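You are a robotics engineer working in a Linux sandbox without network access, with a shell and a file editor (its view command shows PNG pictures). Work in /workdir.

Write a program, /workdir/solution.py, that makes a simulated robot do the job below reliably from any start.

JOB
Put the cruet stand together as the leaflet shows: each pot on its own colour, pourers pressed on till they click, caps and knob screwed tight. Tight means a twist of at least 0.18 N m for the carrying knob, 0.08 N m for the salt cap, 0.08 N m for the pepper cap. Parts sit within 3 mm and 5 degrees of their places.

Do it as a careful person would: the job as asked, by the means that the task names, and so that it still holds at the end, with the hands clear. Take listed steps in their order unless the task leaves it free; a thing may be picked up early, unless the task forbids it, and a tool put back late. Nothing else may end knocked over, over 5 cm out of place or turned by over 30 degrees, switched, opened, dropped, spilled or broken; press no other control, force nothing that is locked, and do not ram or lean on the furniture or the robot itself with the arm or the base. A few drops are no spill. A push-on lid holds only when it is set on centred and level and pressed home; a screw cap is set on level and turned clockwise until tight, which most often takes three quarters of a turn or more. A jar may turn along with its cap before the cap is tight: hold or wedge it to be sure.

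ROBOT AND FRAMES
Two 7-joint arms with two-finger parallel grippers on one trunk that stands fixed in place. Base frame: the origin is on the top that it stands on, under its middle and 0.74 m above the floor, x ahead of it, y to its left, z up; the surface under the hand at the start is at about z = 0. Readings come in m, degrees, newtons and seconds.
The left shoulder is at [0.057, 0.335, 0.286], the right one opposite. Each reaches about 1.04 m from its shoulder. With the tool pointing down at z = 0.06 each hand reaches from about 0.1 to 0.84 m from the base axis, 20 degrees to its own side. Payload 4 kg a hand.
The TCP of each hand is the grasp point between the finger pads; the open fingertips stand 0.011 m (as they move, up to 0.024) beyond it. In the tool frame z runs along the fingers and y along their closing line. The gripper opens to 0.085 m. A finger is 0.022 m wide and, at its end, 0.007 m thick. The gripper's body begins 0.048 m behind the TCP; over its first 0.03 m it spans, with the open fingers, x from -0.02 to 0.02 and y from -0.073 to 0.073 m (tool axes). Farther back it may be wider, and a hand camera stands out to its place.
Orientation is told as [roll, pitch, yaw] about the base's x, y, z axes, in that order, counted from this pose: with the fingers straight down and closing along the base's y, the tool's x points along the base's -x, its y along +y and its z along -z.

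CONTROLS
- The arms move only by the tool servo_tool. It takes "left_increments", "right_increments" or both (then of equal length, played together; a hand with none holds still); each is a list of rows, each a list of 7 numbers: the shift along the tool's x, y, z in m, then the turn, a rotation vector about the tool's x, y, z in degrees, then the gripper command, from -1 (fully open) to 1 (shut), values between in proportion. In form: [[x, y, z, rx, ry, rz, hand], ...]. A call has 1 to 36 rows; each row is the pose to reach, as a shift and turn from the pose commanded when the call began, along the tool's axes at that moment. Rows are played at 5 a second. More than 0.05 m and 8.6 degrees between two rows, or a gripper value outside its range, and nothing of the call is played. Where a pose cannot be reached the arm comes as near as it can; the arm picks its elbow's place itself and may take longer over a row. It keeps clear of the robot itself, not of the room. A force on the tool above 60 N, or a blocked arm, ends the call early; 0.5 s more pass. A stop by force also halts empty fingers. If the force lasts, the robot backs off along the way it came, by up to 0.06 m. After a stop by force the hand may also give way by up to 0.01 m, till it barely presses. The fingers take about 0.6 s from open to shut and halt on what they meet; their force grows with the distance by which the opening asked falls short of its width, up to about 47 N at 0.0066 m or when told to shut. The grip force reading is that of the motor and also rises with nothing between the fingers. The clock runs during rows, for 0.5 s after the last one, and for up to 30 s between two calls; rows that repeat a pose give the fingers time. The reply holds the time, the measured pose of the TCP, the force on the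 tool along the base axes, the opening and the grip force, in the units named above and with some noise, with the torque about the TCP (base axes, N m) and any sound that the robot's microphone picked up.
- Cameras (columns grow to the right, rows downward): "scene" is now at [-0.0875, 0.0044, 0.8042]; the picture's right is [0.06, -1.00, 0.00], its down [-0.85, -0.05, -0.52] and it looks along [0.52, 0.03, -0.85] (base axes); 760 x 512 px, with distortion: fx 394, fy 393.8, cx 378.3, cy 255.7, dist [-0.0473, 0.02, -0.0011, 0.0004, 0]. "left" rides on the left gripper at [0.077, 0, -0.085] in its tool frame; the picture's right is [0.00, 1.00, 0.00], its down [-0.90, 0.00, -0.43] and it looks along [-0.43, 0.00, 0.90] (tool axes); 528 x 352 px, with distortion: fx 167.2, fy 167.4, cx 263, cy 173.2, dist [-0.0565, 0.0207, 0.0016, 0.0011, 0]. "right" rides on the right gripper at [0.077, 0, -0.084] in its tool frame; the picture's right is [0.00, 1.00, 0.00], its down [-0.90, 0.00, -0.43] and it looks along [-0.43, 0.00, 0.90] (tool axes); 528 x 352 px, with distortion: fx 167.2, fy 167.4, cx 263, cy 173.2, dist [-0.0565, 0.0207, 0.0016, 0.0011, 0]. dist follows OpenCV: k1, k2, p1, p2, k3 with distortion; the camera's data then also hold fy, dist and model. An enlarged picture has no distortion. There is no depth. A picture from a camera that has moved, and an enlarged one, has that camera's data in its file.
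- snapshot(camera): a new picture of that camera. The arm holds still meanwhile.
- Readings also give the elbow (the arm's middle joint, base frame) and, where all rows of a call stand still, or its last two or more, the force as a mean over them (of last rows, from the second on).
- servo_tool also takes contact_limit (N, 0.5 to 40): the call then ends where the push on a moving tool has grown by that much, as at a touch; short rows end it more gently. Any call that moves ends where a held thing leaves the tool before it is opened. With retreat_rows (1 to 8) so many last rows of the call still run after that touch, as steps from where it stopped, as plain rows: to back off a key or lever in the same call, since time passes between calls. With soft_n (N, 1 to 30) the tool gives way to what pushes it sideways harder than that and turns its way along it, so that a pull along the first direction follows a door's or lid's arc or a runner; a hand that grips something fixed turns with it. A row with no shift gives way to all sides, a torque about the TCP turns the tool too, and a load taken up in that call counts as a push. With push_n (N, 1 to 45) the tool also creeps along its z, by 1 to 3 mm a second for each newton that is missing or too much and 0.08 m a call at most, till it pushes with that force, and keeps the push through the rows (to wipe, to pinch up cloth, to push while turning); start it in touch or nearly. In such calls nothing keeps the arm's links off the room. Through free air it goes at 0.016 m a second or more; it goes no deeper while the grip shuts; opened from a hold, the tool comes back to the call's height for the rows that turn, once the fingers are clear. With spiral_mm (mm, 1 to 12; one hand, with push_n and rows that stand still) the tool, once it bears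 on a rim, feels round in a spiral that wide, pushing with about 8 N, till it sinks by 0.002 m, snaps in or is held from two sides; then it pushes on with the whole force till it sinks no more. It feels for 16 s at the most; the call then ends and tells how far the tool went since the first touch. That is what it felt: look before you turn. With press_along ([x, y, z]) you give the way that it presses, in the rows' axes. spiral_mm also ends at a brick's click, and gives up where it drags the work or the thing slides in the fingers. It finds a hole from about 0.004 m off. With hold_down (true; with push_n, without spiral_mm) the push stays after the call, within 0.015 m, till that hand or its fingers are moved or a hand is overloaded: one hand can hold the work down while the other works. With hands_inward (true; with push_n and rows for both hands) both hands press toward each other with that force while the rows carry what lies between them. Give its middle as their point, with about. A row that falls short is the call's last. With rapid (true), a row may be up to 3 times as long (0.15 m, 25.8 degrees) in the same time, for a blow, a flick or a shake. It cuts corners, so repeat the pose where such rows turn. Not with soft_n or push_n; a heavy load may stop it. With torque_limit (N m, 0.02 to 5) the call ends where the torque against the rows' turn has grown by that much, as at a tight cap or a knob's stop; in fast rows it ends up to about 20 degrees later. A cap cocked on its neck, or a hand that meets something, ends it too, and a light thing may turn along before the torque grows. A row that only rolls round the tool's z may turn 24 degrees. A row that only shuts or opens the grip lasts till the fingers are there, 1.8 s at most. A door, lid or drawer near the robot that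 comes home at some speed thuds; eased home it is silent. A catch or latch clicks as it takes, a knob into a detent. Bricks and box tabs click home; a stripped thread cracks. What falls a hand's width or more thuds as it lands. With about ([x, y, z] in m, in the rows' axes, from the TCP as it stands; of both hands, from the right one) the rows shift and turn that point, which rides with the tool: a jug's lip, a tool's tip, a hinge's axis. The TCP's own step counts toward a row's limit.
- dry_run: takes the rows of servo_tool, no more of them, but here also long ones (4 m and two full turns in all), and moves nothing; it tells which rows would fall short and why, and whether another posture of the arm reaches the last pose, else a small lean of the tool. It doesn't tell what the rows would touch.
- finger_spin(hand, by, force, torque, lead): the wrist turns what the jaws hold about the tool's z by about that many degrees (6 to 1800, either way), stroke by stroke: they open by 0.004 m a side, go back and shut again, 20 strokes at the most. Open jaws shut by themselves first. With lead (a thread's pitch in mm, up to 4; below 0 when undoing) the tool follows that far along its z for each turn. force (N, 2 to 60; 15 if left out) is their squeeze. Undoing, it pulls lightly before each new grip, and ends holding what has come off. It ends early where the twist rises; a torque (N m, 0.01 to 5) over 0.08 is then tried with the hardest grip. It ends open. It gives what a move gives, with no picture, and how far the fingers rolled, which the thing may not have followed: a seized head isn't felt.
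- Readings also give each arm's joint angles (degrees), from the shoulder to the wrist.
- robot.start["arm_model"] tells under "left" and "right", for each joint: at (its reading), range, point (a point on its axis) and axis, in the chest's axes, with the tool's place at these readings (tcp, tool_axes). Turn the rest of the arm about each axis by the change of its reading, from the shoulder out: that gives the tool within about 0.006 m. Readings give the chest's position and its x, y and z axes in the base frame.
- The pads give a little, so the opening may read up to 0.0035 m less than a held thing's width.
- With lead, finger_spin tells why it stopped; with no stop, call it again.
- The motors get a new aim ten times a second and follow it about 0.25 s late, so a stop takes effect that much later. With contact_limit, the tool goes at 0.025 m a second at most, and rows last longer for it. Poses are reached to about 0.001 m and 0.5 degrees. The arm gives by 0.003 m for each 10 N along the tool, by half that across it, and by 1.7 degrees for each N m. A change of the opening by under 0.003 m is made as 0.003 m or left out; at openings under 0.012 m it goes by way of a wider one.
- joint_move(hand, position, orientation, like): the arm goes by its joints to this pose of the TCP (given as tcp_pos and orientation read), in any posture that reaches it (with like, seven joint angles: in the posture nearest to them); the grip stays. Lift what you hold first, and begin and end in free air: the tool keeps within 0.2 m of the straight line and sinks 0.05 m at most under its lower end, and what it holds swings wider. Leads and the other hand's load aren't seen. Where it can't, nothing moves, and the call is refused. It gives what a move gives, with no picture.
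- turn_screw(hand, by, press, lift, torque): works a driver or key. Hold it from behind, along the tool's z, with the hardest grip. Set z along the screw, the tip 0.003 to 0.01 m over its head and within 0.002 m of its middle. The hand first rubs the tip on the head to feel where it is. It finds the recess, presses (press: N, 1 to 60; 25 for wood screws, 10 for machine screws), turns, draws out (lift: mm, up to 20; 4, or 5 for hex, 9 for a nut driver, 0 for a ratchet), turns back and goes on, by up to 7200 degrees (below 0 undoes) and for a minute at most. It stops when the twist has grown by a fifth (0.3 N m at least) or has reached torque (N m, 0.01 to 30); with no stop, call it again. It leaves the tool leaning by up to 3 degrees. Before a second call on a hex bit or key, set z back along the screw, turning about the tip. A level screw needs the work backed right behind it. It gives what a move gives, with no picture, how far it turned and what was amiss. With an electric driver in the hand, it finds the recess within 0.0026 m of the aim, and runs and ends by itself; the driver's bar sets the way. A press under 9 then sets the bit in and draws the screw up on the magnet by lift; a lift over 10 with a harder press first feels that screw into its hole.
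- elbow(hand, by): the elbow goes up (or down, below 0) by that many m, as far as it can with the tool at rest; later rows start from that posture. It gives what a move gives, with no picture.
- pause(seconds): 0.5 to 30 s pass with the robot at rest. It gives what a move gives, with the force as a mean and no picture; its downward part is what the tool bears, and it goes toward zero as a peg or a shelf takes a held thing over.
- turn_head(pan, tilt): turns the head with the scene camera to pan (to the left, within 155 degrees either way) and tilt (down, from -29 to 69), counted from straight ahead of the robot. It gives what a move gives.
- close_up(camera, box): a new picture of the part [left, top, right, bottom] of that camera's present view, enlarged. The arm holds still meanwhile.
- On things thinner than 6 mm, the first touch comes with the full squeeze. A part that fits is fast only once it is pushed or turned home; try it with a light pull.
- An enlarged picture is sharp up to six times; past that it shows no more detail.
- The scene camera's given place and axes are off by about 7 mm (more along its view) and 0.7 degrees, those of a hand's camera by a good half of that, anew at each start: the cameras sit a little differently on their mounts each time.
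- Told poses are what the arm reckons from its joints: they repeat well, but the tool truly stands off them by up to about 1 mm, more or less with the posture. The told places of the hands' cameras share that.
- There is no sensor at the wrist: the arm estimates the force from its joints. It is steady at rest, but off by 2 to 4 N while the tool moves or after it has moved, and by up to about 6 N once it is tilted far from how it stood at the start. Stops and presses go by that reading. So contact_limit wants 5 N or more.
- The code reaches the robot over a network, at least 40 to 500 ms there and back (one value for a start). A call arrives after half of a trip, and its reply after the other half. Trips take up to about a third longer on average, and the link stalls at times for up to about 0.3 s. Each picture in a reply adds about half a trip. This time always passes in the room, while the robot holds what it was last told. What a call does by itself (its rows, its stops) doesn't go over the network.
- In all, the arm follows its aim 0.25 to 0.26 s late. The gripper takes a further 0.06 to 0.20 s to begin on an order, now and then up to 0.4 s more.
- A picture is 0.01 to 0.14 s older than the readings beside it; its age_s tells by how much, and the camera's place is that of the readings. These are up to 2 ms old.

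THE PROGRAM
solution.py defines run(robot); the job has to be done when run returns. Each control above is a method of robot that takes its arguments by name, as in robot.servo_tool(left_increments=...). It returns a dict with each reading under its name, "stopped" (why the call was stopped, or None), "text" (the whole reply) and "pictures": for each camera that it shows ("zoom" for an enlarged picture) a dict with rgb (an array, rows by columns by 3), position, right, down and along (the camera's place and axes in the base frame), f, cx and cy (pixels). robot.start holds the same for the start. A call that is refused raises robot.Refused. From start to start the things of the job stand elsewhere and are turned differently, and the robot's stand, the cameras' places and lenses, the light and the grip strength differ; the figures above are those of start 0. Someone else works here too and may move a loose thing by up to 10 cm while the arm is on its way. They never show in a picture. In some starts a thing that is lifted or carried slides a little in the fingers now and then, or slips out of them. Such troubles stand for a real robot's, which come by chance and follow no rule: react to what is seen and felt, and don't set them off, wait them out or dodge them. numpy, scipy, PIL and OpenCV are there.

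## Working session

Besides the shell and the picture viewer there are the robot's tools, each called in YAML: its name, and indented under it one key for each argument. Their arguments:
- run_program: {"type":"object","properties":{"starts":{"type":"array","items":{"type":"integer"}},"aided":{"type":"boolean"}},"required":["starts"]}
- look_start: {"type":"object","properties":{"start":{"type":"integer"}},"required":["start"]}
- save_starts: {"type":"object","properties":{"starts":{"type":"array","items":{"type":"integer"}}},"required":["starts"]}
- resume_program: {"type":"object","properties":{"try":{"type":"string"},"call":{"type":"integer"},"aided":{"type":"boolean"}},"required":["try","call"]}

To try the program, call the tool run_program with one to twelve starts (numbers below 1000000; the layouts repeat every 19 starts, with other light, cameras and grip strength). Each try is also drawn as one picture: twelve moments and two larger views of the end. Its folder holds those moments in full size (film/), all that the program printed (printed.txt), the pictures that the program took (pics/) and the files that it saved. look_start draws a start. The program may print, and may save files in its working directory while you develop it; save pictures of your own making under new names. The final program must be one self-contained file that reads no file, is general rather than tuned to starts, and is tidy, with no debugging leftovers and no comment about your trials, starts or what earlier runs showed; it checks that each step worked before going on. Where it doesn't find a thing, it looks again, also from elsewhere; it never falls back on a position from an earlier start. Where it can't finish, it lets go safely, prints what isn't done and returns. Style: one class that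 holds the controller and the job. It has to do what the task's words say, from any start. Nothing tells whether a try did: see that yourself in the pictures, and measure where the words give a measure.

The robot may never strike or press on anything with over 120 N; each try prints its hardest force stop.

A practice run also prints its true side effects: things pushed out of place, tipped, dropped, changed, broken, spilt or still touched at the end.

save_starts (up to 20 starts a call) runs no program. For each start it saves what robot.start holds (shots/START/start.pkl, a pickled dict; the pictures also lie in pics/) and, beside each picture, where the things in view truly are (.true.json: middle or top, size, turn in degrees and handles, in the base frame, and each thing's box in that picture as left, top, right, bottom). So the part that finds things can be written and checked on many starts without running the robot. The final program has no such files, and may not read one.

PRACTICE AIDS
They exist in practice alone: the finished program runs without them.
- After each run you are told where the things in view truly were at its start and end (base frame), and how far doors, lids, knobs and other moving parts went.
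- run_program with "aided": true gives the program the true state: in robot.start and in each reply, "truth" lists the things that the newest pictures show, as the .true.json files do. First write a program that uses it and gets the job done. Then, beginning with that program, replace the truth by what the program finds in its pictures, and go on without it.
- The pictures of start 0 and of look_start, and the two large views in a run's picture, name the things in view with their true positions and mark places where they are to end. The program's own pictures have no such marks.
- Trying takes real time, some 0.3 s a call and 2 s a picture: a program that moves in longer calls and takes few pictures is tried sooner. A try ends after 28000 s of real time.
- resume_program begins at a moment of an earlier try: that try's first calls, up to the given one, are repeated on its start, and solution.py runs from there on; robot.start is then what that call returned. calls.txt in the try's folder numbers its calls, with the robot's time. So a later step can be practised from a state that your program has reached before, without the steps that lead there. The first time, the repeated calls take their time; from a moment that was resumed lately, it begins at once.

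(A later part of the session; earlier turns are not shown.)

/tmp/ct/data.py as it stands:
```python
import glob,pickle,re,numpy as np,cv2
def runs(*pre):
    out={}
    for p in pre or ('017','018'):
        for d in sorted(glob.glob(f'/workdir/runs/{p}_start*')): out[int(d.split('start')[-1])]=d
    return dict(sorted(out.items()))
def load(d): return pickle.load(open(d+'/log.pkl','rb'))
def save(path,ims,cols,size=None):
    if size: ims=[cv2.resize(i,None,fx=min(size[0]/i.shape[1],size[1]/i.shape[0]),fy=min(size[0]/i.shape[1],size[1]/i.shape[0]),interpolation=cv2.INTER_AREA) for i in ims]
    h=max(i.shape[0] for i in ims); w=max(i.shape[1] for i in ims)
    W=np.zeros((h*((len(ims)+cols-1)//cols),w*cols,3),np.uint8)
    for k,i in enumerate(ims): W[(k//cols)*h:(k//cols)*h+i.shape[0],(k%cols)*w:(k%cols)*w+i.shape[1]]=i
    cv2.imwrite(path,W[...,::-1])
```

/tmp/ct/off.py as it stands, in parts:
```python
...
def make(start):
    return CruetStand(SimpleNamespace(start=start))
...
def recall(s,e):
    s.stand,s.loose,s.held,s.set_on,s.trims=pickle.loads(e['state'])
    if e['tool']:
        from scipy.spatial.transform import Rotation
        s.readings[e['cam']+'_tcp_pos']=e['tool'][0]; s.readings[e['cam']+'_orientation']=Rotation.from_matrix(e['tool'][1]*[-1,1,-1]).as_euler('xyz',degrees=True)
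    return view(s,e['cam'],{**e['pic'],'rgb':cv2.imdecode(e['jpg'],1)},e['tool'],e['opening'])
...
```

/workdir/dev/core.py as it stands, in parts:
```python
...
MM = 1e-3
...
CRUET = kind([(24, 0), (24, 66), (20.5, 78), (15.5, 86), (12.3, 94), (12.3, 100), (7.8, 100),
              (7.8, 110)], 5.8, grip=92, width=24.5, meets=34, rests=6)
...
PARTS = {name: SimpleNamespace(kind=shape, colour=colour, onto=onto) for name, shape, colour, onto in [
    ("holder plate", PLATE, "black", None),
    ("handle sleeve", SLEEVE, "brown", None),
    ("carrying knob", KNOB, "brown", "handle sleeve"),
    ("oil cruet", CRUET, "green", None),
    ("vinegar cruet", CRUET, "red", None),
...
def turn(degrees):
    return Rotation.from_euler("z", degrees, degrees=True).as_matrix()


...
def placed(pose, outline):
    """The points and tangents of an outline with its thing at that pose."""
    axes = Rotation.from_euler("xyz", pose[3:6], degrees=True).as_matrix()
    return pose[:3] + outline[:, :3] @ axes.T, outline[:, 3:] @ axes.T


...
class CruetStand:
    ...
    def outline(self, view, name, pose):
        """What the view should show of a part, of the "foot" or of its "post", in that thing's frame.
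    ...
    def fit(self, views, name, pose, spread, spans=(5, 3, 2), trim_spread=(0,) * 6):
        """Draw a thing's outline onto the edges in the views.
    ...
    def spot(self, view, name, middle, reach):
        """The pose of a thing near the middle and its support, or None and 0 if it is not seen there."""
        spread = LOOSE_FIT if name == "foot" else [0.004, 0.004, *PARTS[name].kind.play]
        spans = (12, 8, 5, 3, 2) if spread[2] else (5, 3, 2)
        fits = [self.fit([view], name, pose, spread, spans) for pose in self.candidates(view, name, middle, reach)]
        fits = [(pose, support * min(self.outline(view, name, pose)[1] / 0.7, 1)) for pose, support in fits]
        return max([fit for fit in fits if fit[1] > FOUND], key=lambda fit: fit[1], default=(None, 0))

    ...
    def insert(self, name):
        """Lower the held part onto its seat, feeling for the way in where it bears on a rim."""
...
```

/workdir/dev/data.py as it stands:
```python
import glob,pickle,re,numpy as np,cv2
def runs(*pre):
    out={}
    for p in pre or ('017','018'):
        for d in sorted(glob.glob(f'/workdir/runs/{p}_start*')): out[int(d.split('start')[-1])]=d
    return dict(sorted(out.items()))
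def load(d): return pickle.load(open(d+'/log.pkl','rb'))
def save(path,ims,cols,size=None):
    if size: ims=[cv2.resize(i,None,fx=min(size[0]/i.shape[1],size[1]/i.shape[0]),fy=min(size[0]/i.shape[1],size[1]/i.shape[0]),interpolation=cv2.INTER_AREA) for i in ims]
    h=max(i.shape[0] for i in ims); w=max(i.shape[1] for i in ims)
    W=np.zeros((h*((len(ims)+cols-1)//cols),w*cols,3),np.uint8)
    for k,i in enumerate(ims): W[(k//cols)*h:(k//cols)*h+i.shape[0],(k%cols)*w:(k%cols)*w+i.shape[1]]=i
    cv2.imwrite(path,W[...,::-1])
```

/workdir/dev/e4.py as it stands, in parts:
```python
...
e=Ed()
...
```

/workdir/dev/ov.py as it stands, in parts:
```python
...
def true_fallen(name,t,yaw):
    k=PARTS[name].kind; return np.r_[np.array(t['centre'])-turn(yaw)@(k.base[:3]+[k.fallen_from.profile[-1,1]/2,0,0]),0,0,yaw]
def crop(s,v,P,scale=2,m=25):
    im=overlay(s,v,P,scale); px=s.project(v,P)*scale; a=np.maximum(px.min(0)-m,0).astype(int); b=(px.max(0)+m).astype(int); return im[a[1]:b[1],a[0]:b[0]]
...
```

```bash
cd /workdir; cat dev/wrap.py; echo ------; cat dev/drop.py; echo ------; cat dev/x1.py; echo ------; cat dev/ed.py; echo -----; cat dev/sum.py; ls runs | tail -30
```

```text
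"""development wrapper: logs what core does against the truth"""
import glob,sys,pickle,time,traceback,builtins,numpy as np,cv2
sys.path.insert(0,'/workdir/dev')
import core
from core import *
def r1(a,k=1e3): return np.round(np.array(a,float)*k,1).tolist()
class Dev(CruetStand):
    def __init__(s,robot):
        s.f=open('dev.txt','w'); s.truth={}; s.n=0; s.pics=[]; s.depth=0
        super().__init__(robot); s.keep(robot.start); s.start0=dict(robot.start)
    def log(s,*a): print('%d %.0f'%(s.n,s.readings.get('clock',0)),*a,file=s.f,flush=True)
    def keep(s,r):
        for t in r.get('truth',[]): s.truth[t['name']]=t
    def call(s,c,**a):
        r=super().call(c,**a); s.n+=1; s.keep(r)
        if c not in('close_up','snapshot'):
            h=a.get('hand') or ('left' if 'left_increments' in a else 'right')
            ex=[l[:130] for l in r["text"].split("\n") if "joints allow" not in l and not l.startswith(('clock','left_','right_','chest','head pan'))]
            ex=['TOUCH' if 'force on the tool changed' in l else l for l in ex]
            s.log('  .',c[:5],h[0],len(a.get(h+'_increments',[])),{k:v for k,v in a.items() if k in('contact_limit','push_n','spiral_mm','by')} or '',r1(r[h+'_tcp_pos']),r1(s.pose(h)[3:],1),'F',r[h+'_force'],'Tz',r[h+'_wrist_torque'][2],'w',r[h+'_grip_width'],'J67',r[h+'_joint angles'][5:],ex or '')
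        elif c=='close_up': s.lastpic=r['pictures']['zoom']
        return r
    def look(s,cam,pts):
        v=super().look(cam,pts); v.n=s.n
        s.pics.append(dict(n=s.n,cam=cam,pic={**s.lastpic,'rgb':None},tool=v.tool,opening=v.opening,truth=dict(s.truth),state=pickle.dumps((s.stand,s.loose,s.held,s.set_on,s.trims)),jpg=cv2.imencode('.jpg',s.lastpic['rgb'],[1,97])[1],by=sys._getframe(1).f_code.co_name+'<'+sys._getframe(2).f_code.co_name))
        return v
    def err(s,name,pose):
        if name in PARTS and PARTS[name].kind.fallen_from:
            t=s.truth.get(name.split(' ',1)[1]); k=PARTS[name].kind
            c=placed(pose,placed(k.base,np.array([[0,0,k.fallen_from.profile[-1,1]/2,0,0,0]]))[0].repeat(2,0).reshape(1,6))[0][0]
            return 'err %s z%.0f tilt %s yaw %.0f'%(r1(c[:2]-t['centre'][:2]),(c[2]-t['centre'][2])*1e3,'%s/%.0f'%(t['tilt'],k.base[4]+pose[4]),pose[5]) if t else ''
        t=s.truth.get('cruet stand foot' if name in('foot','post') else name)
        if not t: return ''
        return 'err %s z%.0f tilt %s'%(r1(pose[:2]-np.array(t['centre'][:2])),(pose[2]-t['foot_top_z'][0])*1e3,t['tilt'])+(' yaw %.1f'%nearest_angle(pose[5]-t['yaw'],0) if name in('foot','holder plate') else '')
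    def fit(s,views,name,pose,*a,**k):
        p,sup=super().fit(views,name,pose,*a,**k); by=sys._getframe(1).f_code.co_name
        if by not in('spot','<listcomp>','see_held') : s.log('  fit',by,[v.n for v in views][:3],name,'sup %.2f'%sup,r1(p[:3]),'moved',r1(p[:3]-pose[:3]),r1(p[3:]-pose[3:],1),s.err(name,p))
        return p,sup
    def spot(s,v,name,m,reach):
        p,sup=super().spot(v,name,m,reach); s.log('  spot',sys._getframe(1).f_code.co_name,v.n,name,'sup %.2f'%sup,'' if p is None else s.err(name,p)); return p,sup
    def see_held(s):
        h=s.held; old=h.hold.copy(); ol=h.lean; super().see_held(); t=s.truth.get(h.name); tr=''
        if t:
            p,R=s.tool(h.hand); tr='true %s tilt %s'%(r1(R.T@(np.array(t['centre'])-[0,0,t['size'][2]/2]-p)-old),t['tilt'])
        s.log(' held',h.name,'SLID' if (old!=h.hold).any() else 'same','change',r1(h.hold-old),'lean %.1f'%(h.lean-ol),'sup 0 0',tr)
    def rims_near(s,v,p):
        r=super().rims_near(v,p); s.log(' rims',[(round(np.degrees(np.arctan2(*(c-p[:3])[1::-1]))),round(np.hypot(*(c-p[:3])[:2])*1e3-1000)) for _,c in r]); return r
    def plan(s,name):
        r=super().plan(name); s.log(' plan',name,r[0],r[1],round(r[2])); return r
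    def twist(s,h,p):
        t=super().twist(h,p); s.tw=getattr(s,'tw',[])+[t]
        if len(s.tw)%2==0: s.log(' twist %.3f'%(s.tw[-2]-s.tw[-1]))
        return t
    def feel_top(s,h,a):
        z=super().feel_top(h,a); s.log(' top %.2f'%(z*1e3)); return z
    def mount(s,name):
        s.log('== mount',name)
        try: super().mount(name)
        except RuntimeError as e: s.log('!! trouble',name,e); raise
        t=s.truth.get(name); s.log('== done',name,t and (t['centre'],t['foot_top_z'],t['tilt']))
    def run(s):
        try: super().run()
        except Exception: s.log('!! crash',traceback.format_exc()); print('CRASH',traceback.format_exc()[-700:])
        finally: dump(s)
def run(robot):
    out=[]; core.print=lambda *a:out.append(' '.join(map(str,a)))
    Dev(robot).run()
    print([l for l in out if 'in place' not in l])

def revive(robot,d,n,**state):
    """the controller as it was at call n of run d"""
    L,start=pickle.load(open('/workdir/runs/%s/log.pkl'%d,'rb'))
    s=state.pop('cls',Dev)(SimpleNamespace(start=start)); s.robot=robot; s.n=n
    e=[e for e in L if e['n']<=n][-1]; s.stand,s.loose,s.held,s.set_on,s.trims=pickle.loads(e['state']); s.truth=e['truth']
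    s.call('pause',seconds=.5); s.lenses['scene']=s.call('snapshot',camera='scene')['pictures']['scene']
    for h in SIDES: s.openings[h]=0 if s.held and s.held.hand==h else min(s.readings[h+'_grip_width'],.085)
    s.done=list(s.set_on); s.__dict__.update(state); return s
def dump(s): pickle.dump((s.pics,s.start0),open('log.pkl','wb'))
------
"""development harness: lets go of each part once, to exercise the recovery"""
from wrap import *
class Drop(Dev):
    which=STEPS[1:]
    def __init__(s,robot):
        super().__init__(robot); s.dropped=set(); c=robot.start['left_tcp_pos']; s.rng=np.random.default_rng(int(abs(c[0]*1e4+c[1]*1e5))+len(s.which))
    def pick(s,name):
        super().pick(name)
        if name in s.which and name not in s.dropped:
            s.dropped.add(name); h=s.held.hand; p=s.pose(h); up=s.rng.uniform(.05,.10); tip=s.rng.choice([-1,1])*s.rng.uniform(12,25)
            g=s.within_reach(h,p+[0,0,up,0,0],p[2]); s.move(h,g)
            if s.reaches(h,g+[0,0,0,0,tip]) and abs(g[4]+tip)<40: s.move(h,g+[0,0,0,0,tip])
            s.grip(h,s.held and PARTS[name].kind.width+.015); s.move(h,s.within_reach(h,s.pose(h)*[1,1,0,1,0]+[0,0,.24,0,0],.2)); s.grip(h,0); s.call('pause',seconds=2)
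            s.call('snapshot',camera=h); t=s.truth[name]; s.log('!! dropped a b',name,'up %.0f tip %.0f ->'%(up*1e3,tip),t['centre'],'tilt',t['tilt'])
            raise RuntimeError('let go')
    def hand_over(s,name):
        super().hand_over(name); s.call('snapshot',camera='scene'); s.log('!! handed a b over',name)
def run(robot):
    out=[]; core.print=lambda *a:out.append(' '.join(map(str,a)))
    Drop(robot).run()
    print([l for l in out if 'in place' not in l and 'let go' not in l])
------
from wrap import *
def run(robot):
    s=revive(robot,'024_start7',513); name='pepper cap'; s.bad_headings=[]
    hand,middle,lean=s.come_onto(name,0.0,CAP.rests+.02,35); print(hand,middle,lean)
    place,hold=s.seat(name),s.hold(CAP,lean); opening=.04; push=0
    def at(z,a): return s.hand_pose(np.r_[place[:2],z],middle+a,lean,hold)
    def touch():
        s.move(hand,at(.085,0)+[0,0,GIVE*push,0,0]); s.grip(hand,0); s.move(hand,at(.08,0)); s.lower(hand,at(.062,0)); z=s.pose(hand)[2]; F=s.readings[hand+'_force'][2]
        s.move(hand,at(.08,0)); s.grip(hand,.044); s.move(hand,at(.064,0)); return round(z*1e3,2),F
    print('touch',touch(),touch())
    plan=[(20,35,max(.060-.0004*k,.0575)) for k in range(8)]+[(28,35,.0575)]+[(14,35,.061)]*3+[(20,10,.061)]*2+[(28,10,.061)]*3+[(36,10,.061)]*2
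    for k,(p,sw,z) in enumerate(plan):
        arc=[at(z,a) for a in np.linspace(sw,-sw,11 if sw>20 else 4)]
        s.openings[hand]=opening
        if push: s.play(hand,[s.pose(hand)+[0,0,GIVE*push,0,0]])
        s.move(hand,arc[0]); s.grip(hand,0); z0=s.pose(hand)[2]; push=p
        s.play(hand,[s.pose(hand)]*3+arc[1:],push_n=push)
        T=CruetStand.twist(s,hand,name); s.call('pause',seconds=1); T-=CruetStand.twist(s,hand,name); F=s.readings[hand+'_force']
        s.look_at(hand,name,place); c,h=s.truth[name],s.truth['pepper shaker']; z1=s.pose(hand)[2]
        s.grip(hand,opening)
        print(s.n-1,p,sw,'T%.0f'%(T*100),np.round(F).astype(int).tolist(),r1([z0,z1]),int(h['yaw']),round((c['yaw']-h['yaw'])%360),int(c['foot_top_z'][0]*1e3),int(h['foot_top_z'][0]*1e3))
        if k in(8,11,18): print('touch',touch()); push=0
    dump(s)
------
class Ed:
    def __init__(s,p='/workdir/dev/core.py'): s.p=p; s.s=open(p).read()
    def rep(s,a,b,new):
        assert s.s.count(a)==1,(s.s.count(a),a)
        i=s.s.index(a); j=s.s.index(b,i+1); s.s=s.s[:i]+new+s.s[j:]
    def sub(s,a,b):
        assert s.s.count(a)==1,(s.s.count(a),a); s.s=s.s.replace(a,b)
    def save(s): compile(s.s,s.p,'exec'); open(s.p,'w').write(s.s)
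-----
"""sum.py run [-v]: condensed log; without -v only what is unusual"""
import sys,glob,re,numpy as np
V='-v' in sys.argv
for d in sorted(glob.glob('/workdir/runs/'+sys.argv[1]+'*'),key=lambda d:int(d.split('start')[-1])):
    out=[]; last=None; tw=[]; cur=['calib']; parts=[cur]
    for l in open(d+'/dev.txt'):
        w=l.split()
        if len(w)<3: continue
        if '== mount' in l: cur=['%s@%s'%(w[4][:4]+' '+w[5][:4],w[0])]; parts.append(cur); last=None
        elif w[2]=='plan':
            p='%s%s/%s'%(w[-3][0],w[-2],w[-1])
            if last!=p and V: cur.append(p)
            last=p
        elif w[2]=='fit' and w[3]!='calibrate':
            m=re.search(r'sup (\S+).*err \[(.*?), (.*?)\]',l); k={'pick':'p','match':'t','aim':'a','confirm':'c','on_seat':'c'}.get(w[3],w[3])
            if m:
                err=np.hypot(float(m[2]),float(m[3]))
                if V or float(m[1])<{'t':.55,'a':.2}.get(k,.35) or err>2.6: cur.append('%s%s(%.1f)@%s'%(k,m[1][1:],err,w[0]))
        elif w[2]=='held':
            m=re.search(r'(\w+) change (\[.*?\]) lean (\S+) sup (\S+) (\S+)(?: true (\[.*?\]) tilt (\S+))?',l); v=eval(m[2]); t=eval(m[6] or '[0,0,0]')
            if V or m[1]=='SLID' or np.linalg.norm(t)>2.8 or float(m[7] or 0)>2: cur.append('%s@%s[%.0f,%.0f/%.0f]%s>%s T[%.0f,%.0f/%s]'%(m[1],w[0],v[0],v[2],float(m[3]),m[4][1:],m[5][1:],t[0],t[2],m[7]))
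        elif w[2]=='twist': cur.append('%.0f'%(float(w[3])*100)) if V or abs(float(w[3]))>.045 else cur.append('.')
        elif w[2]=='top': cur.append('|%s|'%w[3][:-1])
        elif w[2]=='!!': cur.append('!!'+' '.join(w[3:] if w[3]=='crash' else w[6:])+'@'+w[0])
        elif w[2]=='.':
            if 'spiral' in l: cur.append('SPIRAL@'+w[0])
            if 'heard' in l and (V or 'snap' not in l): cur.append(re.search(r"heard: ([^']*)",l)[1][:20].upper()+'@'+w[0])
            if 'left the tool' in l and (V or not re.search(r' w 0.01[0-3]',l)): cur.append('LEFT@'+w[0])
            if 'force on the tool' in l and 'TOUCH' not in l: cur.append('FORCE@'+w[0])
    print('##',d.split('/')[-1],('\n' if V else '; ').join(re.sub(r'(\. )+\.?',lambda m:'(%d) '%m[0].count('.'),' '.join(p)) for p in parts if len(p)>1))
026_start4
026_start6
026_start8
027_start15
027_start16
027_start17
027_start18
027_start19
027_start22
027_start23
027_start5
028_start24
028_start26
029_start101
029_start102
029_start103
029_start104
029_start105
029_start106
029_start107
029_start108
029_start109
029_start110
030_start101
030_start102
030_start103
031_start102
031_start103
031_start106
031_start109
```

```bash
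cd /workdir; cat dev/show.py; echo -----; cat dev/ov.py; echo ------; cat dev/re1.py; echo -----; cat dev/pics.py; nproc; df -h . | tail -1
```

```text
"""show.py run n[:name] ... : logged pictures with the outline of a thing at its true pose"""
from off import *
d=glob.glob('/workdir/runs/'+sys.argv[1]+'*')[0]; L,start=load(d); s=make(start); ims=[]
for a in sys.argv[2:]:
    n,_,name=a.partition(':'); e=[e for e in L if e['n']==int(n)][0]; v=recall(s,e); im=v.rgb
    if name:
        name=[k for k in [*PARTS,'foot'] if name in k][0]; t=e['truth']['cruet stand foot' if name=='foot' else name]; p=tpose(t)
        if s.stand is None: s.stand=tpose(e['truth']['cruet stand foot'])
        im=overlay(s,v,placed(p,s.outline(v,name,p)[0])[0],1.5)
    im=im.copy(); cv2.putText(im,f"{n} {e['cam']} {e['by']}",(4,16),0,.55,(255,0,255),2); ims.append(im)
k=len(ims); save('/tmp/a.png',ims,1 if k==1 else 2 if k<=4 else 3,(900,640) if k==1 else (600,420) if k<=4 else (440,320))
-----
"""ov.py run n:name:x,y,z,pitch,yaw ... : overlay after a free fit"""
from off import *
import glob
def true_fallen(name,t,yaw):
    k=PARTS[name].kind; return np.r_[np.array(t['centre'])-turn(yaw)@(k.base[:3]+[k.fallen_from.profile[-1,1]/2,0,0]),0,0,yaw]
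def crop(s,v,P,scale=2,m=25):
    im=overlay(s,v,P,scale); px=s.project(v,P)*scale; a=np.maximum(px.min(0)-m,0).astype(int); b=(px.max(0)+m).astype(int); return im[a[1]:b[1],a[0]:b[0]]
if __name__=='__main__':
    L,start=load(glob.glob('/workdir/runs/'+sys.argv[1]+'*')[0]); s=make(start); ims=[]
    for a in sys.argv[2:]:
        n,name,yaw=a.split(':'); name=[k for k in STEPS if name in k][0]; e=[e for e in L if e['n']==int(n)][0]; v=recall(s,e); t=e['truth'][name]
        if yaw: name=FALLEN[name]; p=true_fallen(name,t,float(yaw)); sp=[.003,.003,.002,0,4,3]
        else: p=tpose(t); sp=[.003,.003,0,0,0,0]
        q,sup=s.fit([v],name,p,sp,(10,6,3,2)); print(a,'%.2f'%sup,np.round((q-p)*[1e3,1e3,1e3,1,1,1],1),t['size'],t['tilt'])
        ims.append(crop(s,v,placed(q,s.outline(v,name,q)[0])[0]))
    k=len(ims); save('/tmp/a.png',ims,2 if k<=4 else 3,(600,420) if k<=4 else (440,400))
------
"""re1.py run : redo the logged spots of fallen parts (and of the upright forms in the same views)"""
from off import *
import glob,re
for d in sorted(glob.glob('/workdir/runs/'+sys.argv[1]+'*')):
    L,start=load(d); s=make(start); print(d)
    for n,name in [(int(a.split(':')[0]),a.split(':')[1]) for a in sys.argv[2:]]:
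        e=[e for e in L if e['n']==n][0]; v=recall(s,e); name=[k for k in STEPS if name in k][0]
        for f in [name,*FALLEN[name]]: s.loose.pop(f,None)
        ray=v.axes@np.r_[(np.array(v.image.shape[1::-1])/2-v.centre)/v.f,1]; m=s.eye(v)+ray*(.02-s.eye(v)[2])/ray[2]; m[2]=.004; t=e['truth'][name]
        print(n,e['cam'],name,'off %.0f'%(np.linalg.norm(m[:2]-t['centre'][:2])*1e3),'tilt',t['tilt'],end=' | ')
        for f in [name,*FALLEN[name]]:
            p,sup=s.spot(v,f,m,.03); print('%s %.2f'%(f[:4],sup),'' if p is None else np.round(p[2:]*[1e3,1,1,1])[[0,2,3]],end=' | ')
        print()
-----
"""pics.py run n... : pictures of an unaided run"""
import sys,glob,cv2,numpy as np
d=glob.glob('/workdir/runs/'+sys.argv[1]+'*')[0]; ims=[]; k=len(sys.argv)-2; cols=1 if k==1 else 2 if k<=4 else 3; W,H=(900,600) if k==1 else (600,400) if k<=4 else (440,296)
for n in sys.argv[2:]:
    im=cv2.resize(cv2.imread(glob.glob(f'{d}/pics/{int(n):03d}_*.png')[0]),(W,H)); cv2.putText(im,n,(4,16),0,.55,(255,0,255),2); ims.append(im)
while len(ims)%cols: ims.append(ims[0]*0)
cv2.imwrite('/tmp/a.png',np.vstack([np.hstack(ims[i:i+cols]) for i in range(0,len(ims),cols)]))
2
/dev/vda        252G  5.4G   76G   7% /
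```

View /workdir/start0/pics/000_scene.png

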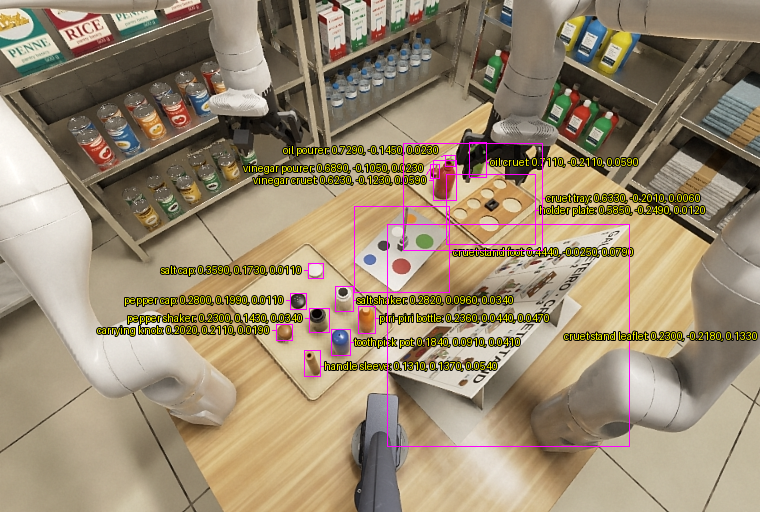

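```bash
cd /workdir; python dev/sum.py 031 | cut -c1-2500; grep -n "== mount" runs/030_start101/dev.txt; cat dev/off.py
```

```text
## 031_start102 hold plat@59 t.70(2.8)@85 c.70(2.9)@86; hand slee@86 !!handle sleeve up 61 tip -21 -> [0.372, 0.29, 0.019] tilt 83@105 !!let go@105; hand slee@106 !!over handle sleeve@130 same@133[0,0/0]> T[-0,-1/179] t.81(2.7)@134 a.67(3.1)@135; carr knob@156 !!carrying knob up 62 tip -17 -> [0.547, 0.275, 0.019] tilt 0@174 !!let go@174; carr knob@175 SPIRAL@200 t.53(2.9)@205 57; oil crue@219 THUD@233 !!oil cruet up 95 tip 24 -> [0.432, -0.34, 0.027] tilt 92@237 !!let go@237; oil crue@238 !!over oil cruet@259 c.27(2.2)@279 c.33(1.4)@282; vine crue@282 !!vinegar cruet up 63 tip 21 -> [0.447, -0.254, 0.026] tilt 92@300 !!let go@300; vine crue@301 !!over vinegar cruet@322 same@325[0,0/0]> T[-1,-1/3] same@330[0,0/0]> T[-1,-1/3] SPIRAL@337 same@340[0,0/0]> T[-6,-2/7] same@345[0,0/0]> T[-6,-2/7] SPIRAL@352 same@355[0,0/0]> T[-6,-2/7] same@360[0,0/0]> T[-7,-3/7] SPIRAL@367 !!the vinegar cruet does not go onto its seat@368; vine crue@375 !!the vinegar cruet is not to be seen@401; vine crue@401 !!something is in the way over the fallen vinegar cruet@433; vine crue@435 !!something is in the way over the fallen vinegar cruet@442; vine crue@444 !!something is in the way over the fallen vinegar cruet@451; vine crue@453 !!something is in the way over the fallen vinegar cruet@460
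## 031_start103 hand slee@83 THUD@96 !!handle sleeve up 89 tip 19 -> [0.13, 0.157, 0.017] tilt 85@100 !!let go@100; hand slee@101 !!the fingers do not get down beside the fallen handle sleeve@148; hand slee@150 !!the fingers do not get down beside the fallen handle sleeve@162; hand slee@164 !!over handle sleeve@187 same@190[0,0/0]> T[-1,4/180]; carr knob@203 !!carrying knob up 60 tip -17 -> [0.204, 0.242, 0.019] tilt 0@222 !!let go@222; carr knob@223 23 61; oil crue@272 p.62(2.7)@278 !!oil cruet up 83 tip 14 -> [0.718, -0.215, 0.059] tilt 0@287 !!let go@287; vine crue@322 !!vinegar cruet up 70 tip -18 -> [0.712, -0.086, 0.033] tilt 85@338 !!let go@338; vine crue@339 p.34(9.8)@368 p.32(9.2)@368 !!the left hand does not get hold of the vinegar cruet@377; vine crue@385 !!the fallen vinegar cruet is not seen from above@412; vine crue@412 !!the fallen vinegar cruet is not seen from above@442; vine crue@442 !!the fallen vinegar cruet is not seen from above@471; vine crue@471 !!the fallen vinegar cruet is not seen from above@500; vine crue@500 !!the fallen vinegar cruet is not seen from above@529
## 031_start106 hand slee@85 !!handle sleeve up 77 tip -20 -> [0.384, 0.414, 0.018] tilt 84@104 !!let go@104; hand slee@105 !!the fingers do not get down beside the fallen handle sleeve@121; hand slee@123 !!the fingers do not get down beside the fallen handle sleeve@132; hand slee@134 !!the fingers do not get down beside the fallen handle sleeve@146; hand slee@148 !!the fingers do not get down beside the fallen handle sleeve@158; hand slee@160 !!the fingers do not get down beside the fallen handle sleeve@172; hand slee@174 !!the fingers do not get down beside the fallen handle sleeve@184
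## 031_start109 hand slee@86 !!handle sleeve up 53 tip 12 -> [0.387, 0.211, 0.017] tilt 95@105 !!let go@105; hand slee@106 !!something is in the way over the fallen handle sleeve@153; hand slee@155 !!something is in the way over the fallen handle sleeve@161; hand slee@163 !!something is in the way over the fallen handle sleeve@169; hand slee@171 !!something is in the way over the fallen handle sleeve@177; hand slee@179 !!something is in the way over the fallen handle sleeve@186; hand slee@188 !!something is in the way over the fallen handle sleeve@194
58:57 136 == mount holder plate
95:84 219 == mount handle sleeve
136:111 275 == mount carrying knob
188:149 527 == mount oil cruet
227:179 584 == mount vinegar cruet
264:208 637 == mount oil pourer
308:245 702 == mount vinegar pourer
351:282 768 == mount salt shaker
390:310 826 == mount pepper shaker
431:341 890 == mount salt cap
643:520 1236 == mount pepper cap
825:674 1536 == mount piri-piri bottle
860:702 1595 == mount toothpick pot
"""offline helpers"""
import pickle,numpy as np,cv2,sys
from types import SimpleNamespace
from core import *
from data import *
def make(start):
    return CruetStand(SimpleNamespace(start=start))
def view(s,cam,p,tool=None,opening=None):
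    image=cv2.GaussianBlur(p['rgb'].astype(np.float32),(0,0),.8); o,a=s.told_camera(p)
    return SimpleNamespace(camera=cam,image=image,rgb=p['rgb'],grain=grain(image),origin=o,axes=a,f=p['f'],centre=np.array([p['cx'],p['cy']]),tool=tool,opening=opening)
def recall(s,e):
    s.stand,s.loose,s.held,s.set_on,s.trims=pickle.loads(e['state'])
    if e['tool']:
        from scipy.spatial.transform import Rotation
        s.readings[e['cam']+'_tcp_pos']=e['tool'][0]; s.readings[e['cam']+'_orientation']=Rotation.from_matrix(e['tool'][1]*[-1,1,-1]).as_euler('xyz',degrees=True)
    return view(s,e['cam'],{**e['pic'],'rgb':cv2.imdecode(e['jpg'],1)},e['tool'],e['opening'])
def tpose(t): return np.array([*t['centre'][:2],t['foot_top_z'][0],0,0,t['yaw']],float)
def overlay(s,v,P,scale=2):
    im=cv2.resize(v.rgb,None,fx=scale,fy=scale,interpolation=cv2.INTER_CUBIC); px=(s.project(v,P)+.5)*scale-.5
    for p in px: cv2.circle(im,(int(round(p[0])),int(round(p[1]))),1,(0,255,255),-1)
    return im
```

```bash
cd /workdir; awk '$1>=339 && $1<=412' runs/031_start103/dev.txt | grep -v "  \. " | cut -c1-200 | head -70; cd dev; python - <<'E'
from off import *
L,start=load('/workdir/runs/031_start103')
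print([(e['n'],e['cam'][0],e['by'][:22]) for e in L if 355<=e['n']<=400])
E
```

```text
339 1004 == mount vinegar cruet
342 1008   spot search 342 fallen vinegar cruet sup 0.66 err [3.1, -1.3] z-3 tilt 85/86 yaw 32
342 1008  plan fallen vinegar cruet right 0 32
344 1044   spot look_from_above 344 oil pourer sup 0.00 
344 1044   spot look_from_above 344 vinegar pourer sup 0.00 
345 1044   spot look_from_above 345 fallen vinegar cruet sup 0.00 
346 1044   spot search 346 fallen vinegar cruet sup 0.00 
347 1044   spot search 347 fallen vinegar cruet sup 0.00 
348 1044   spot search 348 fallen vinegar cruet sup 0.00 
352 1075   spot search 352 fallen vinegar cruet sup 0.65 err [3.1, -1.3] z-3 tilt 85/86 yaw 32
354 1111   spot look_from_above 354 oil pourer sup 0.00 
354 1111   spot look_from_above 354 vinegar pourer sup 0.00 
355 1111   spot look_from_above 355 fallen vinegar cruet sup 0.00 
356 1111   spot search 356 fallen vinegar cruet sup 0.00 
357 1111   spot search 357 fallen vinegar cruet sup 0.00 
358 1111   spot search 358 fallen vinegar cruet sup 0.00 
362 1141   spot search 362 fallen vinegar cruet sup 0.66 err [3.1, -1.3] z-3 tilt 85/86 yaw 32
364 1177   spot look_from_above 364 oil pourer sup 0.00 
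364 1177   spot look_from_above 364 vinegar pourer sup 0.00 
365 1177   spot look_from_above 365 fallen vinegar cruet sup 0.42 err [8.8, 5.4] z-7 tilt 85/85 yaw 33
365 1177  rims [(-56, 22), (122, 23)]
365 1177  plan fallen vinegar cruet right 0 33
365 1177  plan fallen vinegar cruet right 0 33
368 1185   fit pick [365, 368] fallen vinegar cruet sup 0.34 [704.5, -91.1, 1.0] moved [0.4, 0.3, 1.1] [0.0, -2.2, -0.1] err [8.4, 5.1] z-5 tilt 85/83 yaw 33
368 1185   fit pick [368] fallen vinegar cruet sup 0.32 [703.5, -91.6, 0.0] moved [-1.0, -0.5, 0.0] [0.0, 1.1, 0.1] err [7.8, 4.9] z-7 tilt 85/84 yaw 33
377 1208 !! trouble vinegar cruet the left hand does not get hold of the vinegar cruet
385 1231 == mount vinegar cruet
385 1231  plan fallen vinegar cruet right 0 33
387 1234   spot look_from_above 387 oil pourer sup 0.00 
387 1234   spot look_from_above 387 vinegar pourer sup 0.00 
388 1234   spot look_from_above 388 fallen vinegar cruet sup 0.00 
389 1234   spot search 389 fallen vinegar cruet sup 0.00 
390 1234   spot search 390 fallen vinegar cruet sup 0.00 
391 1234   spot search 391 fallen vinegar cruet sup 0.00 
394 1260   spot search 394 fallen vinegar cruet sup 0.66 err [3.0, -0.8] z-3 tilt 85/86 yaw 32
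396 1295   spot look_from_above 396 oil pourer sup 0.00 
396 1295   spot look_from_above 396 vinegar pourer sup 0.00 
397 1295   spot look_from_above 397 fallen vinegar cruet sup 0.00 
398 1295   spot search 398 fallen vinegar cruet sup 0.00 
399 1295   spot search 399 fallen vinegar cruet sup 0.00 
400 1295   spot search 400 fallen vinegar cruet sup 0.00 
403 1322   spot search 403 fallen vinegar cruet sup 0.66 err [2.9, -0.8] z-3 tilt 85/86 yaw 32
405 1358   spot look_from_above 405 oil pourer sup 0.00 
405 1358   spot look_from_above 405 vinegar pourer sup 0.00 
406 1358   spot look_from_above 406 fallen vinegar cruet sup 0.00 
407 1358   spot search 407 fallen vinegar cruet sup 0.00 
408 1358   spot search 408 fallen vinegar cruet sup 0.00 
409 1358   spot search 409 fallen vinegar cruet sup 0.00 
412 1387   spot search 412 fallen vinegar cruet sup 0.66 err [3.2, -0.8] z-3 tilt 85/86 yaw 32
412 1387 !! trouble vinegar cruet the fallen vinegar cruet is not seen from above
412 1387 == mount vinegar cruet
[(355, 'r', 'look_at<look_from_abov'), (356, 'r', 'look_at<search'), (357, 'r', 'look_at<search'), (358, 'r', 'look_at<search'), (361, 's', 'overview<find'), (362, 's', 'look_at<search'), (364, 'r', 'look_from_above<pick'), (365, 'r', 'look_at<look_from_abov'), (368, 'r', 'look_at<pick'), (387, 'r', 'look_from_above<pick'), (388, 'r', 'look_at<look_from_abov'), (389, 'r', 'look_at<search'), (390, 'r', 'look_at<search'), (391, 'r', 'look_at<search'), (393, 's', 'overview<find'), (394, 's', 'look_at<search'), (396, 'r', 'look_from_above<pick'), (397, 'r', 'look_at<look_from_abov'), (398, 'r', 'look_at<search'), (399, 'r', 'look_at<search'), (400, 'r', 'look_at<search')]
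```

```bash
cd /workdir/dev; sed -i 's/name=FALLEN\[name\]; p=true_fallen/name=list(FALLEN[name])[0]; p=true_fallen/' ov.py; python - <<'E'
from off import *
from ov import *
L,start=load('/workdir/runs/031_start103'); s=make(start); ims=[]
name='fallen vinegar cruet'
for n in (362,365,368,388):
    e=[e for e in L if e['n']==n][0]; v=recall(s,e); t=e['truth']['vinegar cruet']
    p=true_fallen(name,t,32.5); p[4]=-5; p[2]-=.002
    print(n,t['centre'],t['tilt'],np.round(p,4))
    ims.append(crop(s,v,placed(p,s.outline(v,name,p)[0])[0],m=60))
save('/tmp/a.png',ims,2,(640,480))
E
```

```text
362 [0.712, -0.086, 0.033] 85 [ 6.934e-01 -9.780e-02  7.000e-03  0.000e+00 -5.000e+00  3.250e+01]
365 [0.712, -0.086, 0.033] 85 [ 6.934e-01 -9.780e-02  7.000e-03  0.000e+00 -5.000e+00  3.250e+01]
368 [0.712, -0.086, 0.033] 85 [ 6.934e-01 -9.780e-02  7.000e-03  0.000e+00 -5.000e+00  3.250e+01]
388 [0.712, -0.087, 0.033] 85 [ 6.934e-01 -9.880e-02  7.000e-03  0.000e+00 -5.000e+00  3.250e+01]
```

View /tmp/a.png

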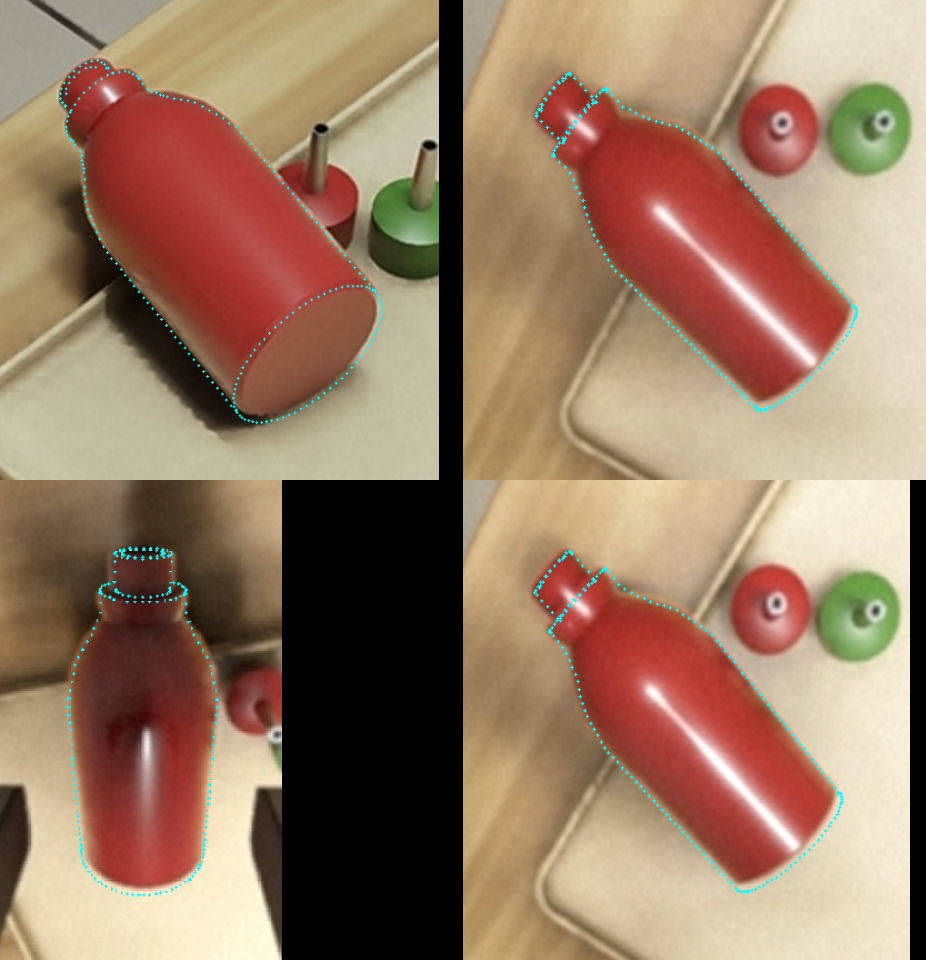

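```bash
cd /workdir; grep -h "fit pick.*fallen\|fit pick.*nose" runs/03[01]*/dev.txt | cut -c1-190 | head -60; grep -l "fallen oil\|fallen vin" runs/03*/dev.txt
```

```text
119 322   fit pick [114, 119] fallen handle sleeve sup 0.62 [360.8, 301.9, 12.5] moved [1.3, -0.0, 8.5] [0.0, 0.0, -0.2] err [0.8, -0.1] z1 tilt 81 yaw 144
119 322   fit pick [119] fallen handle sleeve sup 0.63 [360.8, 302.0, 12.5] moved [0.0, 0.1, 0.0] [0.0, 0.0, -0.0] err [0.8, -0.0] z1 tilt 81 yaw 144
243 824   fit pick [240, 243] fallen oil cruet sup 0.47 [459.9, -314.7, 0.9] moved [-1.3, 2.7, -3.1] [0.0, 0.0, 0.9] err [1.0, -0.1] z-2 tilt 91 yaw 176
243 824   fit pick [243] fallen oil cruet sup 0.43 [459.4, -314.7, 0.0] moved [-0.5, 0.0, 0.0] [0.0, 0.0, -0.1] err [0.4, -0.0] z-3 tilt 91 yaw 176
319 1021   fit pick [316, 319] fallen vinegar cruet sup 0.40 [474.4, -268.9, 0.5] moved [-2.0, 0.4, -3.5] [0.0, 0.0, 0.2] err [0.8, -1.3] z-2 tilt 91 yaw 191
319 1021   fit pick [319] fallen vinegar cruet sup 0.58 [473.9, -269.0, 0.0] moved [-0.5, -0.0, 0.0] [0.0, 0.0, 0.0] err [0.3, -1.3] z-3 tilt 91 yaw 191
381 1179   fit pick [378, 381] fallen oil pourer sup 0.43 [539.1, -323.6, 2.9] moved [-0.1, 0.5, -1.1] [0.0, 0.0, 0.4] err [1.8, -0.3] z-1 tilt 90 yaw 189
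381 1179   fit pick [381] fallen oil pourer sup 0.44 [539.2, -323.7, 4.0] moved [0.1, -0.2, 0.0] [0.0, 0.0, -0.4] err [1.8, -0.3] z0 tilt 90 yaw 188
178 420   fit pick [165, 178] fallen handle sleeve sup 0.17 [186.6, -99.7, -0.2] moved [-1.2, 1.6, -4.2] [0.0, 0.0, -0.0] err [55.6, -256.7] z-8 tilt 85 yaw 134
178 420   fit pick [178] fallen handle sleeve sup 0.17 [186.9, -99.5, 0.0] moved [0.2, 0.2, 0.0] [0.0, 0.0, -0.3] err [55.9, -256.5] z-8 tilt 85 yaw 133
201 475   fit pick [189, 201] fallen handle sleeve sup 0.18 [288.3, -217.3, -2.5] moved [0.2, 0.9, -6.5] [0.0, 0.0, -0.4] err [157.3, -374.3] z-11 tilt 85 yaw 312
201 475   fit pick [201] fallen handle sleeve sup 0.25 [288.7, -217.2, 0.0] moved [0.4, 0.1, 0.0] [0.0, 0.0, -0.8] err [157.7, -374.2] z-8 tilt 85 yaw 311
117 321   fit pick [113, 117] fallen handle sleeve sup 0.75 [371.6, 290.2, 8.6] moved [-1.2, 0.3, -0.8] [0.0, 4.3, -0.2] err [0.6, -0.2] z-2 tilt 83/97 yaw 338
117 321   fit pick [117] fallen handle sleeve sup 0.75 [371.5, 290.0, 8.6] moved [-0.0, -0.2, 0.0] [0.0, -0.2, 0.2] err [0.5, -0.4] z-1 tilt 83/97 yaw 338
248 836   fit pick [245, 248] fallen oil cruet sup 0.51 [454.4, -340.2, -0.8] moved [-0.3, -0.0, 0.7] [0.0, 1.0, -0.3] err [0.5, 0.0] z-4 tilt 92/90 yaw 180
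248 836   fit pick [248] fallen oil cruet sup 0.50 [454.5, -340.3, 0.0] moved [0.1, -0.1, 0.0] [0.0, -0.1, -0.2] err [0.5, -0.1] z-3 tilt 92/90 yaw 179
311 994   fit pick [308, 311] fallen vinegar cruet sup 0.48 [468.9, -250.5, -3.8] moved [0.3, 0.6, 1.6] [0.0, 1.0, -0.6] err [1.3, -0.6] z-5 tilt 92/88 yaw 191
311 994   fit pick [311] fallen vinegar cruet sup 0.48 [469.6, -250.8, 0.0] moved [0.7, -0.3, 0.0] [0.0, 0.9, -0.6] err [1.6, -0.8] z-1 tilt 92/89 yaw 191
143 392   fit pick [139, 143] fallen handle sleeve sup 0.56 [130.5, 155.9, 5.4] moved [-0.1, 0.1, 0.5] [0.0, -1.3, 0.1] err [0.5, -1.4] z-3 tilt 85/88 yaw 83
143 392   fit pick [143] fallen handle sleeve sup 0.56 [130.4, 155.3, 4.0] moved [-0.2, -0.6, 0.0] [0.0, 1.2, 0.1] err [0.3, -1.8] z-4 tilt 85/89 yaw 83
157 419   fit pick [153, 157] fallen handle sleeve sup 0.48 [117.0, 157.8, 5.7] moved [-0.2, 0.1, 1.4] [0.0, -1.4, -0.1] err [-0.0, -1.5] z-3 tilt 83/89 yaw 91
157 419   fit pick [157] fallen handle sleeve sup 0.51 [117.0, 157.3, 4.0] moved [0.0, -0.5, 0.0] [0.0, 1.7, -0.2] err [0.0, -1.7] z-5 tilt 83/90 yaw 91
176 466   fit pick [172, 176] fallen handle sleeve sup 0.69 [101.1, 156.2, 9.7] moved [-0.3, 0.7, 5.4] [0.0, 5.8, -0.0] err [0.6, -2.0] z-1 tilt 81/98 yaw 291
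176 466   fit pick [176] fallen handle sleeve sup 0.73 [101.2, 156.1, 9.7] moved [0.1, -0.0, 0.0] [0.0, -0.0, -0.0] err [0.6, -2.1] z-1 tilt 81/98 yaw 291
368 1185   fit pick [365, 368] fallen vinegar cruet sup 0.34 [704.5, -91.1, 1.0] moved [0.4, 0.3, 1.1] [0.0, -2.2, -0.1] err [8.4, 5.1] z-5 tilt 85/83 yaw 33
368 1185   fit pick [368] fallen vinegar cruet sup 0.32 [703.5, -91.6, 0.0] moved [-1.0, -0.5, 0.0] [0.0, 1.1, 0.1] err [7.8, 4.9] z-7 tilt 85/84 yaw 33
116 300   fit pick [112, 116] fallen handle sleeve sup 0.55 [381.4, 414.1, 9.2] moved [-0.6, -0.3, 1.6] [0.0, 3.4, 0.1] err [-1.9, 0.3] z0 tilt 84/95 yaw 20
116 300   fit pick [116] fallen handle sleeve sup 0.74 [381.4, 413.6, 9.2] moved [-0.0, -0.5, 0.0] [0.0, 0.2, -0.5] err [-1.9, -0.2] z0 tilt 84/95 yaw 20
129 326   fit pick [126, 129] fallen handle sleeve sup 0.60 [383.7, 414.7, 11.8] moved [1.3, 0.3, 1.8] [0.0, 1.2, -0.0] err [-1.0, 0.8] z4 tilt 84/92 yaw 20
129 326   fit pick [129] fallen handle sleeve sup 0.62 [383.7, 414.5, 11.8] moved [0.0, -0.1, 0.0] [0.0, 0.1, -0.0] err [-1.0, 0.7] z4 tilt 84/92 yaw 20
141 351   fit pick [137, 141] fallen handle sleeve sup 0.62 [382.4, 414.2, 8.8] moved [-0.5, -0.4, 0.2] [0.0, 0.5, 0.2] err [-1.7, 0.5] z1 tilt 84/96 yaw 20
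141 351   fit pick [141] fallen handle sleeve sup 0.79 [382.3, 413.7, 8.8] moved [-0.2, -0.4, 0.0] [0.0, -0.2, -0.3] err [-1.9, 0.0] z1 tilt 84/95 yaw 20
155 378   fit pick [151, 155] fallen handle sleeve sup 0.58 [384.5, 413.6, 12.1] moved [0.5, 0.2, 3.8] [0.0, -0.1, 0.1] err [-1.1, 0.7] z4 tilt 84/92 yaw 20
155 378   fit pick [155] fallen handle sleeve sup 0.60 [384.5, 413.4, 12.1] moved [-0.1, -0.2, 0.0] [0.0, -0.1, 0.0] err [-1.2, 0.5] z4 tilt 84/92 yaw 20
167 402   fit pick [163, 167] fallen handle sleeve sup 0.62 [383.2, 413.0, 8.4] moved [-0.8, -0.5, 0.1] [0.0, 4.0, -0.0] err [-2.0, 0.3] z0 tilt 84/95 yaw 20
167 402   fit pick [167] fallen handle sleeve sup 0.80 [383.1, 412.6, 8.4] moved [-0.1, -0.4, 0.0] [0.0, -0.1, -0.4] err [-2.1, -0.1] z0 tilt 84/95 yaw 20
181 429   fit pick [177, 181] fallen handle sleeve sup 0.52 [387.0, 414.0, 14.7] moved [0.9, 0.4, 5.7] [0.0, -0.7, 0.7] err [-0.1, 1.0] z7 tilt 84/89 yaw 21
181 429   fit pick [181] fallen handle sleeve sup 0.56 [387.1, 413.9, 14.7] moved [0.1, -0.1, 0.0] [0.0, 0.1, 0.2] err [0.1, 0.9] z7 tilt 84/90 yaw 21
runs/030_start102/dev.txt
runs/031_start102/dev.txt
runs/031_start103/dev.txt
```

```bash
cd /workdir/dev; cat > /tmp/s1.py <<'E'
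import sys; sys.path.insert(0,'/workdir/dev')
from off import *
from ov import true_fallen
import core,copy
cases=[('030_start102','oil cruet',240,243,176),('030_start102','vinegar cruet',316,319,191),('031_start102','oil cruet',245,248,180),('031_start102','vinegar cruet',308,311,191),('031_start103','vinegar cruet',365,368,32.5)]
base=CRUET.profile.copy()
for run,name,a,b,yaw in cases:
    L,start=load('/workdir/runs/'+run); s=make(start); f='fallen '+name
    for shr in (0,.5,.8,1.1):
        k=PARTS[f].kind; k.fallen_from=copy.copy(CRUET); pr=base.copy(); pr[:,0]-=shr*MM; k.fallen_from.profile=pr
        ea=[e for e in L if e['n']==a][0]; eb=[e for e in L if e['n']==b][0]; va=recall(s,ea); vb=recall(s,eb); t=eb['truth'][name]
        s.loose={k_:v for k_,v in s.loose.items() if name not in k_}
        tp=true_fallen(f,t,yaw); tp[4]=t['tilt']-90; tp[2]+=.022*np.sin(np.radians(tp[4]))
        p,sup=s.spot(va,f,tp*[1,1,0,0,0,1]+[.002,.002,.004,0,0,0],.015)
        if p is None: print(run,name,shr,'none'); continue
        q,s2=s.fit([va,vb],f,p,[.003,.003,.004,0,4,3],(12,6,3,2))
        R=turn(yaw)
        print(run,name,shr,'spot %.2f'%sup,np.round((p-tp)[:3]@R*1e3,1),'%.1f'%(p-tp)[4],'| both %.2f'%s2,np.round((q-tp)[:3]@R*1e3,1),'%.1f'%(q-tp)[4])
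E
python /tmp/s1.py
```

```text
030_start102 oil cruet 0 spot 0.57 [ 0.2  0.4 -7.1] -4.4 | both 0.43 [ 0.4  0.3 -6.3] -4.7
030_start102 oil cruet 0.5 spot 0.73 [ 0.1  0.8 -6.7] -4.4 | both 0.52 [-1.1  0.6 -1.7] -1.2
030_start102 oil cruet 0.8 spot 0.73 [-0.4  1.  -5.2] -3.4 | both 0.55 [-1.3  0.8 -0.8] -1.0
030_start102 oil cruet 1.1 spot 0.72 [-1.2  1.2 -2.9] -1.8 | both 0.61 [-1.4  1.  -0.1] -1.0
030_start102 vinegar cruet 0 spot 0.70 [ 0.5  1.  -7.2] -4.7 | both 0.48 [ 1.4  0.6 -7.4] -6.4
030_start102 vinegar cruet 0.5 spot 0.74 [-0.3  1.1 -4.7] -3.1 | both 0.59 [-0.9  1.1 -1.1] -1.3
030_start102 vinegar cruet 0.8 spot 0.70 [-1.3  1.3 -2.2] -1.1 | both 0.57 [-1.3  1.2 -0.3] -0.7
030_start102 vinegar cruet 1.1 spot 0.67 [-2.3  1.5  0.9] 0.9 | both 0.60 [-2.7  1.4  2.7] 1.7
031_start102 oil cruet 0 spot 0.66 [-0.8  0.2 -4.8] -2.9 | both 0.53 [-0.4  0.2 -4.6] -2.1
031_start102 oil cruet 0.5 spot 0.71 [ 0.3  0.8 -7.1] -5.3 | both 0.57 [-1.   0.3 -2.2] -2.2
031_start102 oil cruet 0.8 spot 0.72 [-0.3  1.  -5.7] -4.0 | both 0.54 [-1.3  0.2 -1.6] -1.9
031_start102 oil cruet 1.1 spot 0.69 [-1.2  1.2 -3.2] -2.2 | both 0.44 [-1.4  0.8 -1.9] -1.6
031_start102 vinegar cruet 0 spot 0.74 [ 0.1  1.2 -7.9] -5.0 | both 0.47 [-0.2  0.7 -6.5] -4.2
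031_start102 vinegar cruet 0.5 spot 0.73 [-1.   1.4 -4.7] -2.7 | both 0.53 [-1.7  1.2 -2.6] -1.3
031_start102 vinegar cruet 0.8 spot 0.70 [-1.9  1.5 -2. ] -0.9 | both 0.42 [-2.5  1.5 -0.4] 0.3
031_start102 vinegar cruet 1.1 spot 0.66 [-2.9  1.7  1.2] 1.2 | both 0.47 [-3.2  1.6  1.9] 1.6
031_start103 vinegar cruet 0 none
031_start103 vinegar cruet 0.5 spot 0.44 [11.3 -0.6 -3. ] 0.5 | both 0.34 [12.2 -0.5 -2.6] -2.1
031_start103 vinegar cruet 0.8 spot 0.43 [10.6 -0.7 -0. ] 0.8 | both 0.35 [11.1 -0.7 -0.4] -0.6
031_start103 vinegar cruet 1.1 spot 0.43 [ 9.8 -0.9  2.3] 1.8 | both 0.34 [ 8.3 -1.   5.1] 4.2
```

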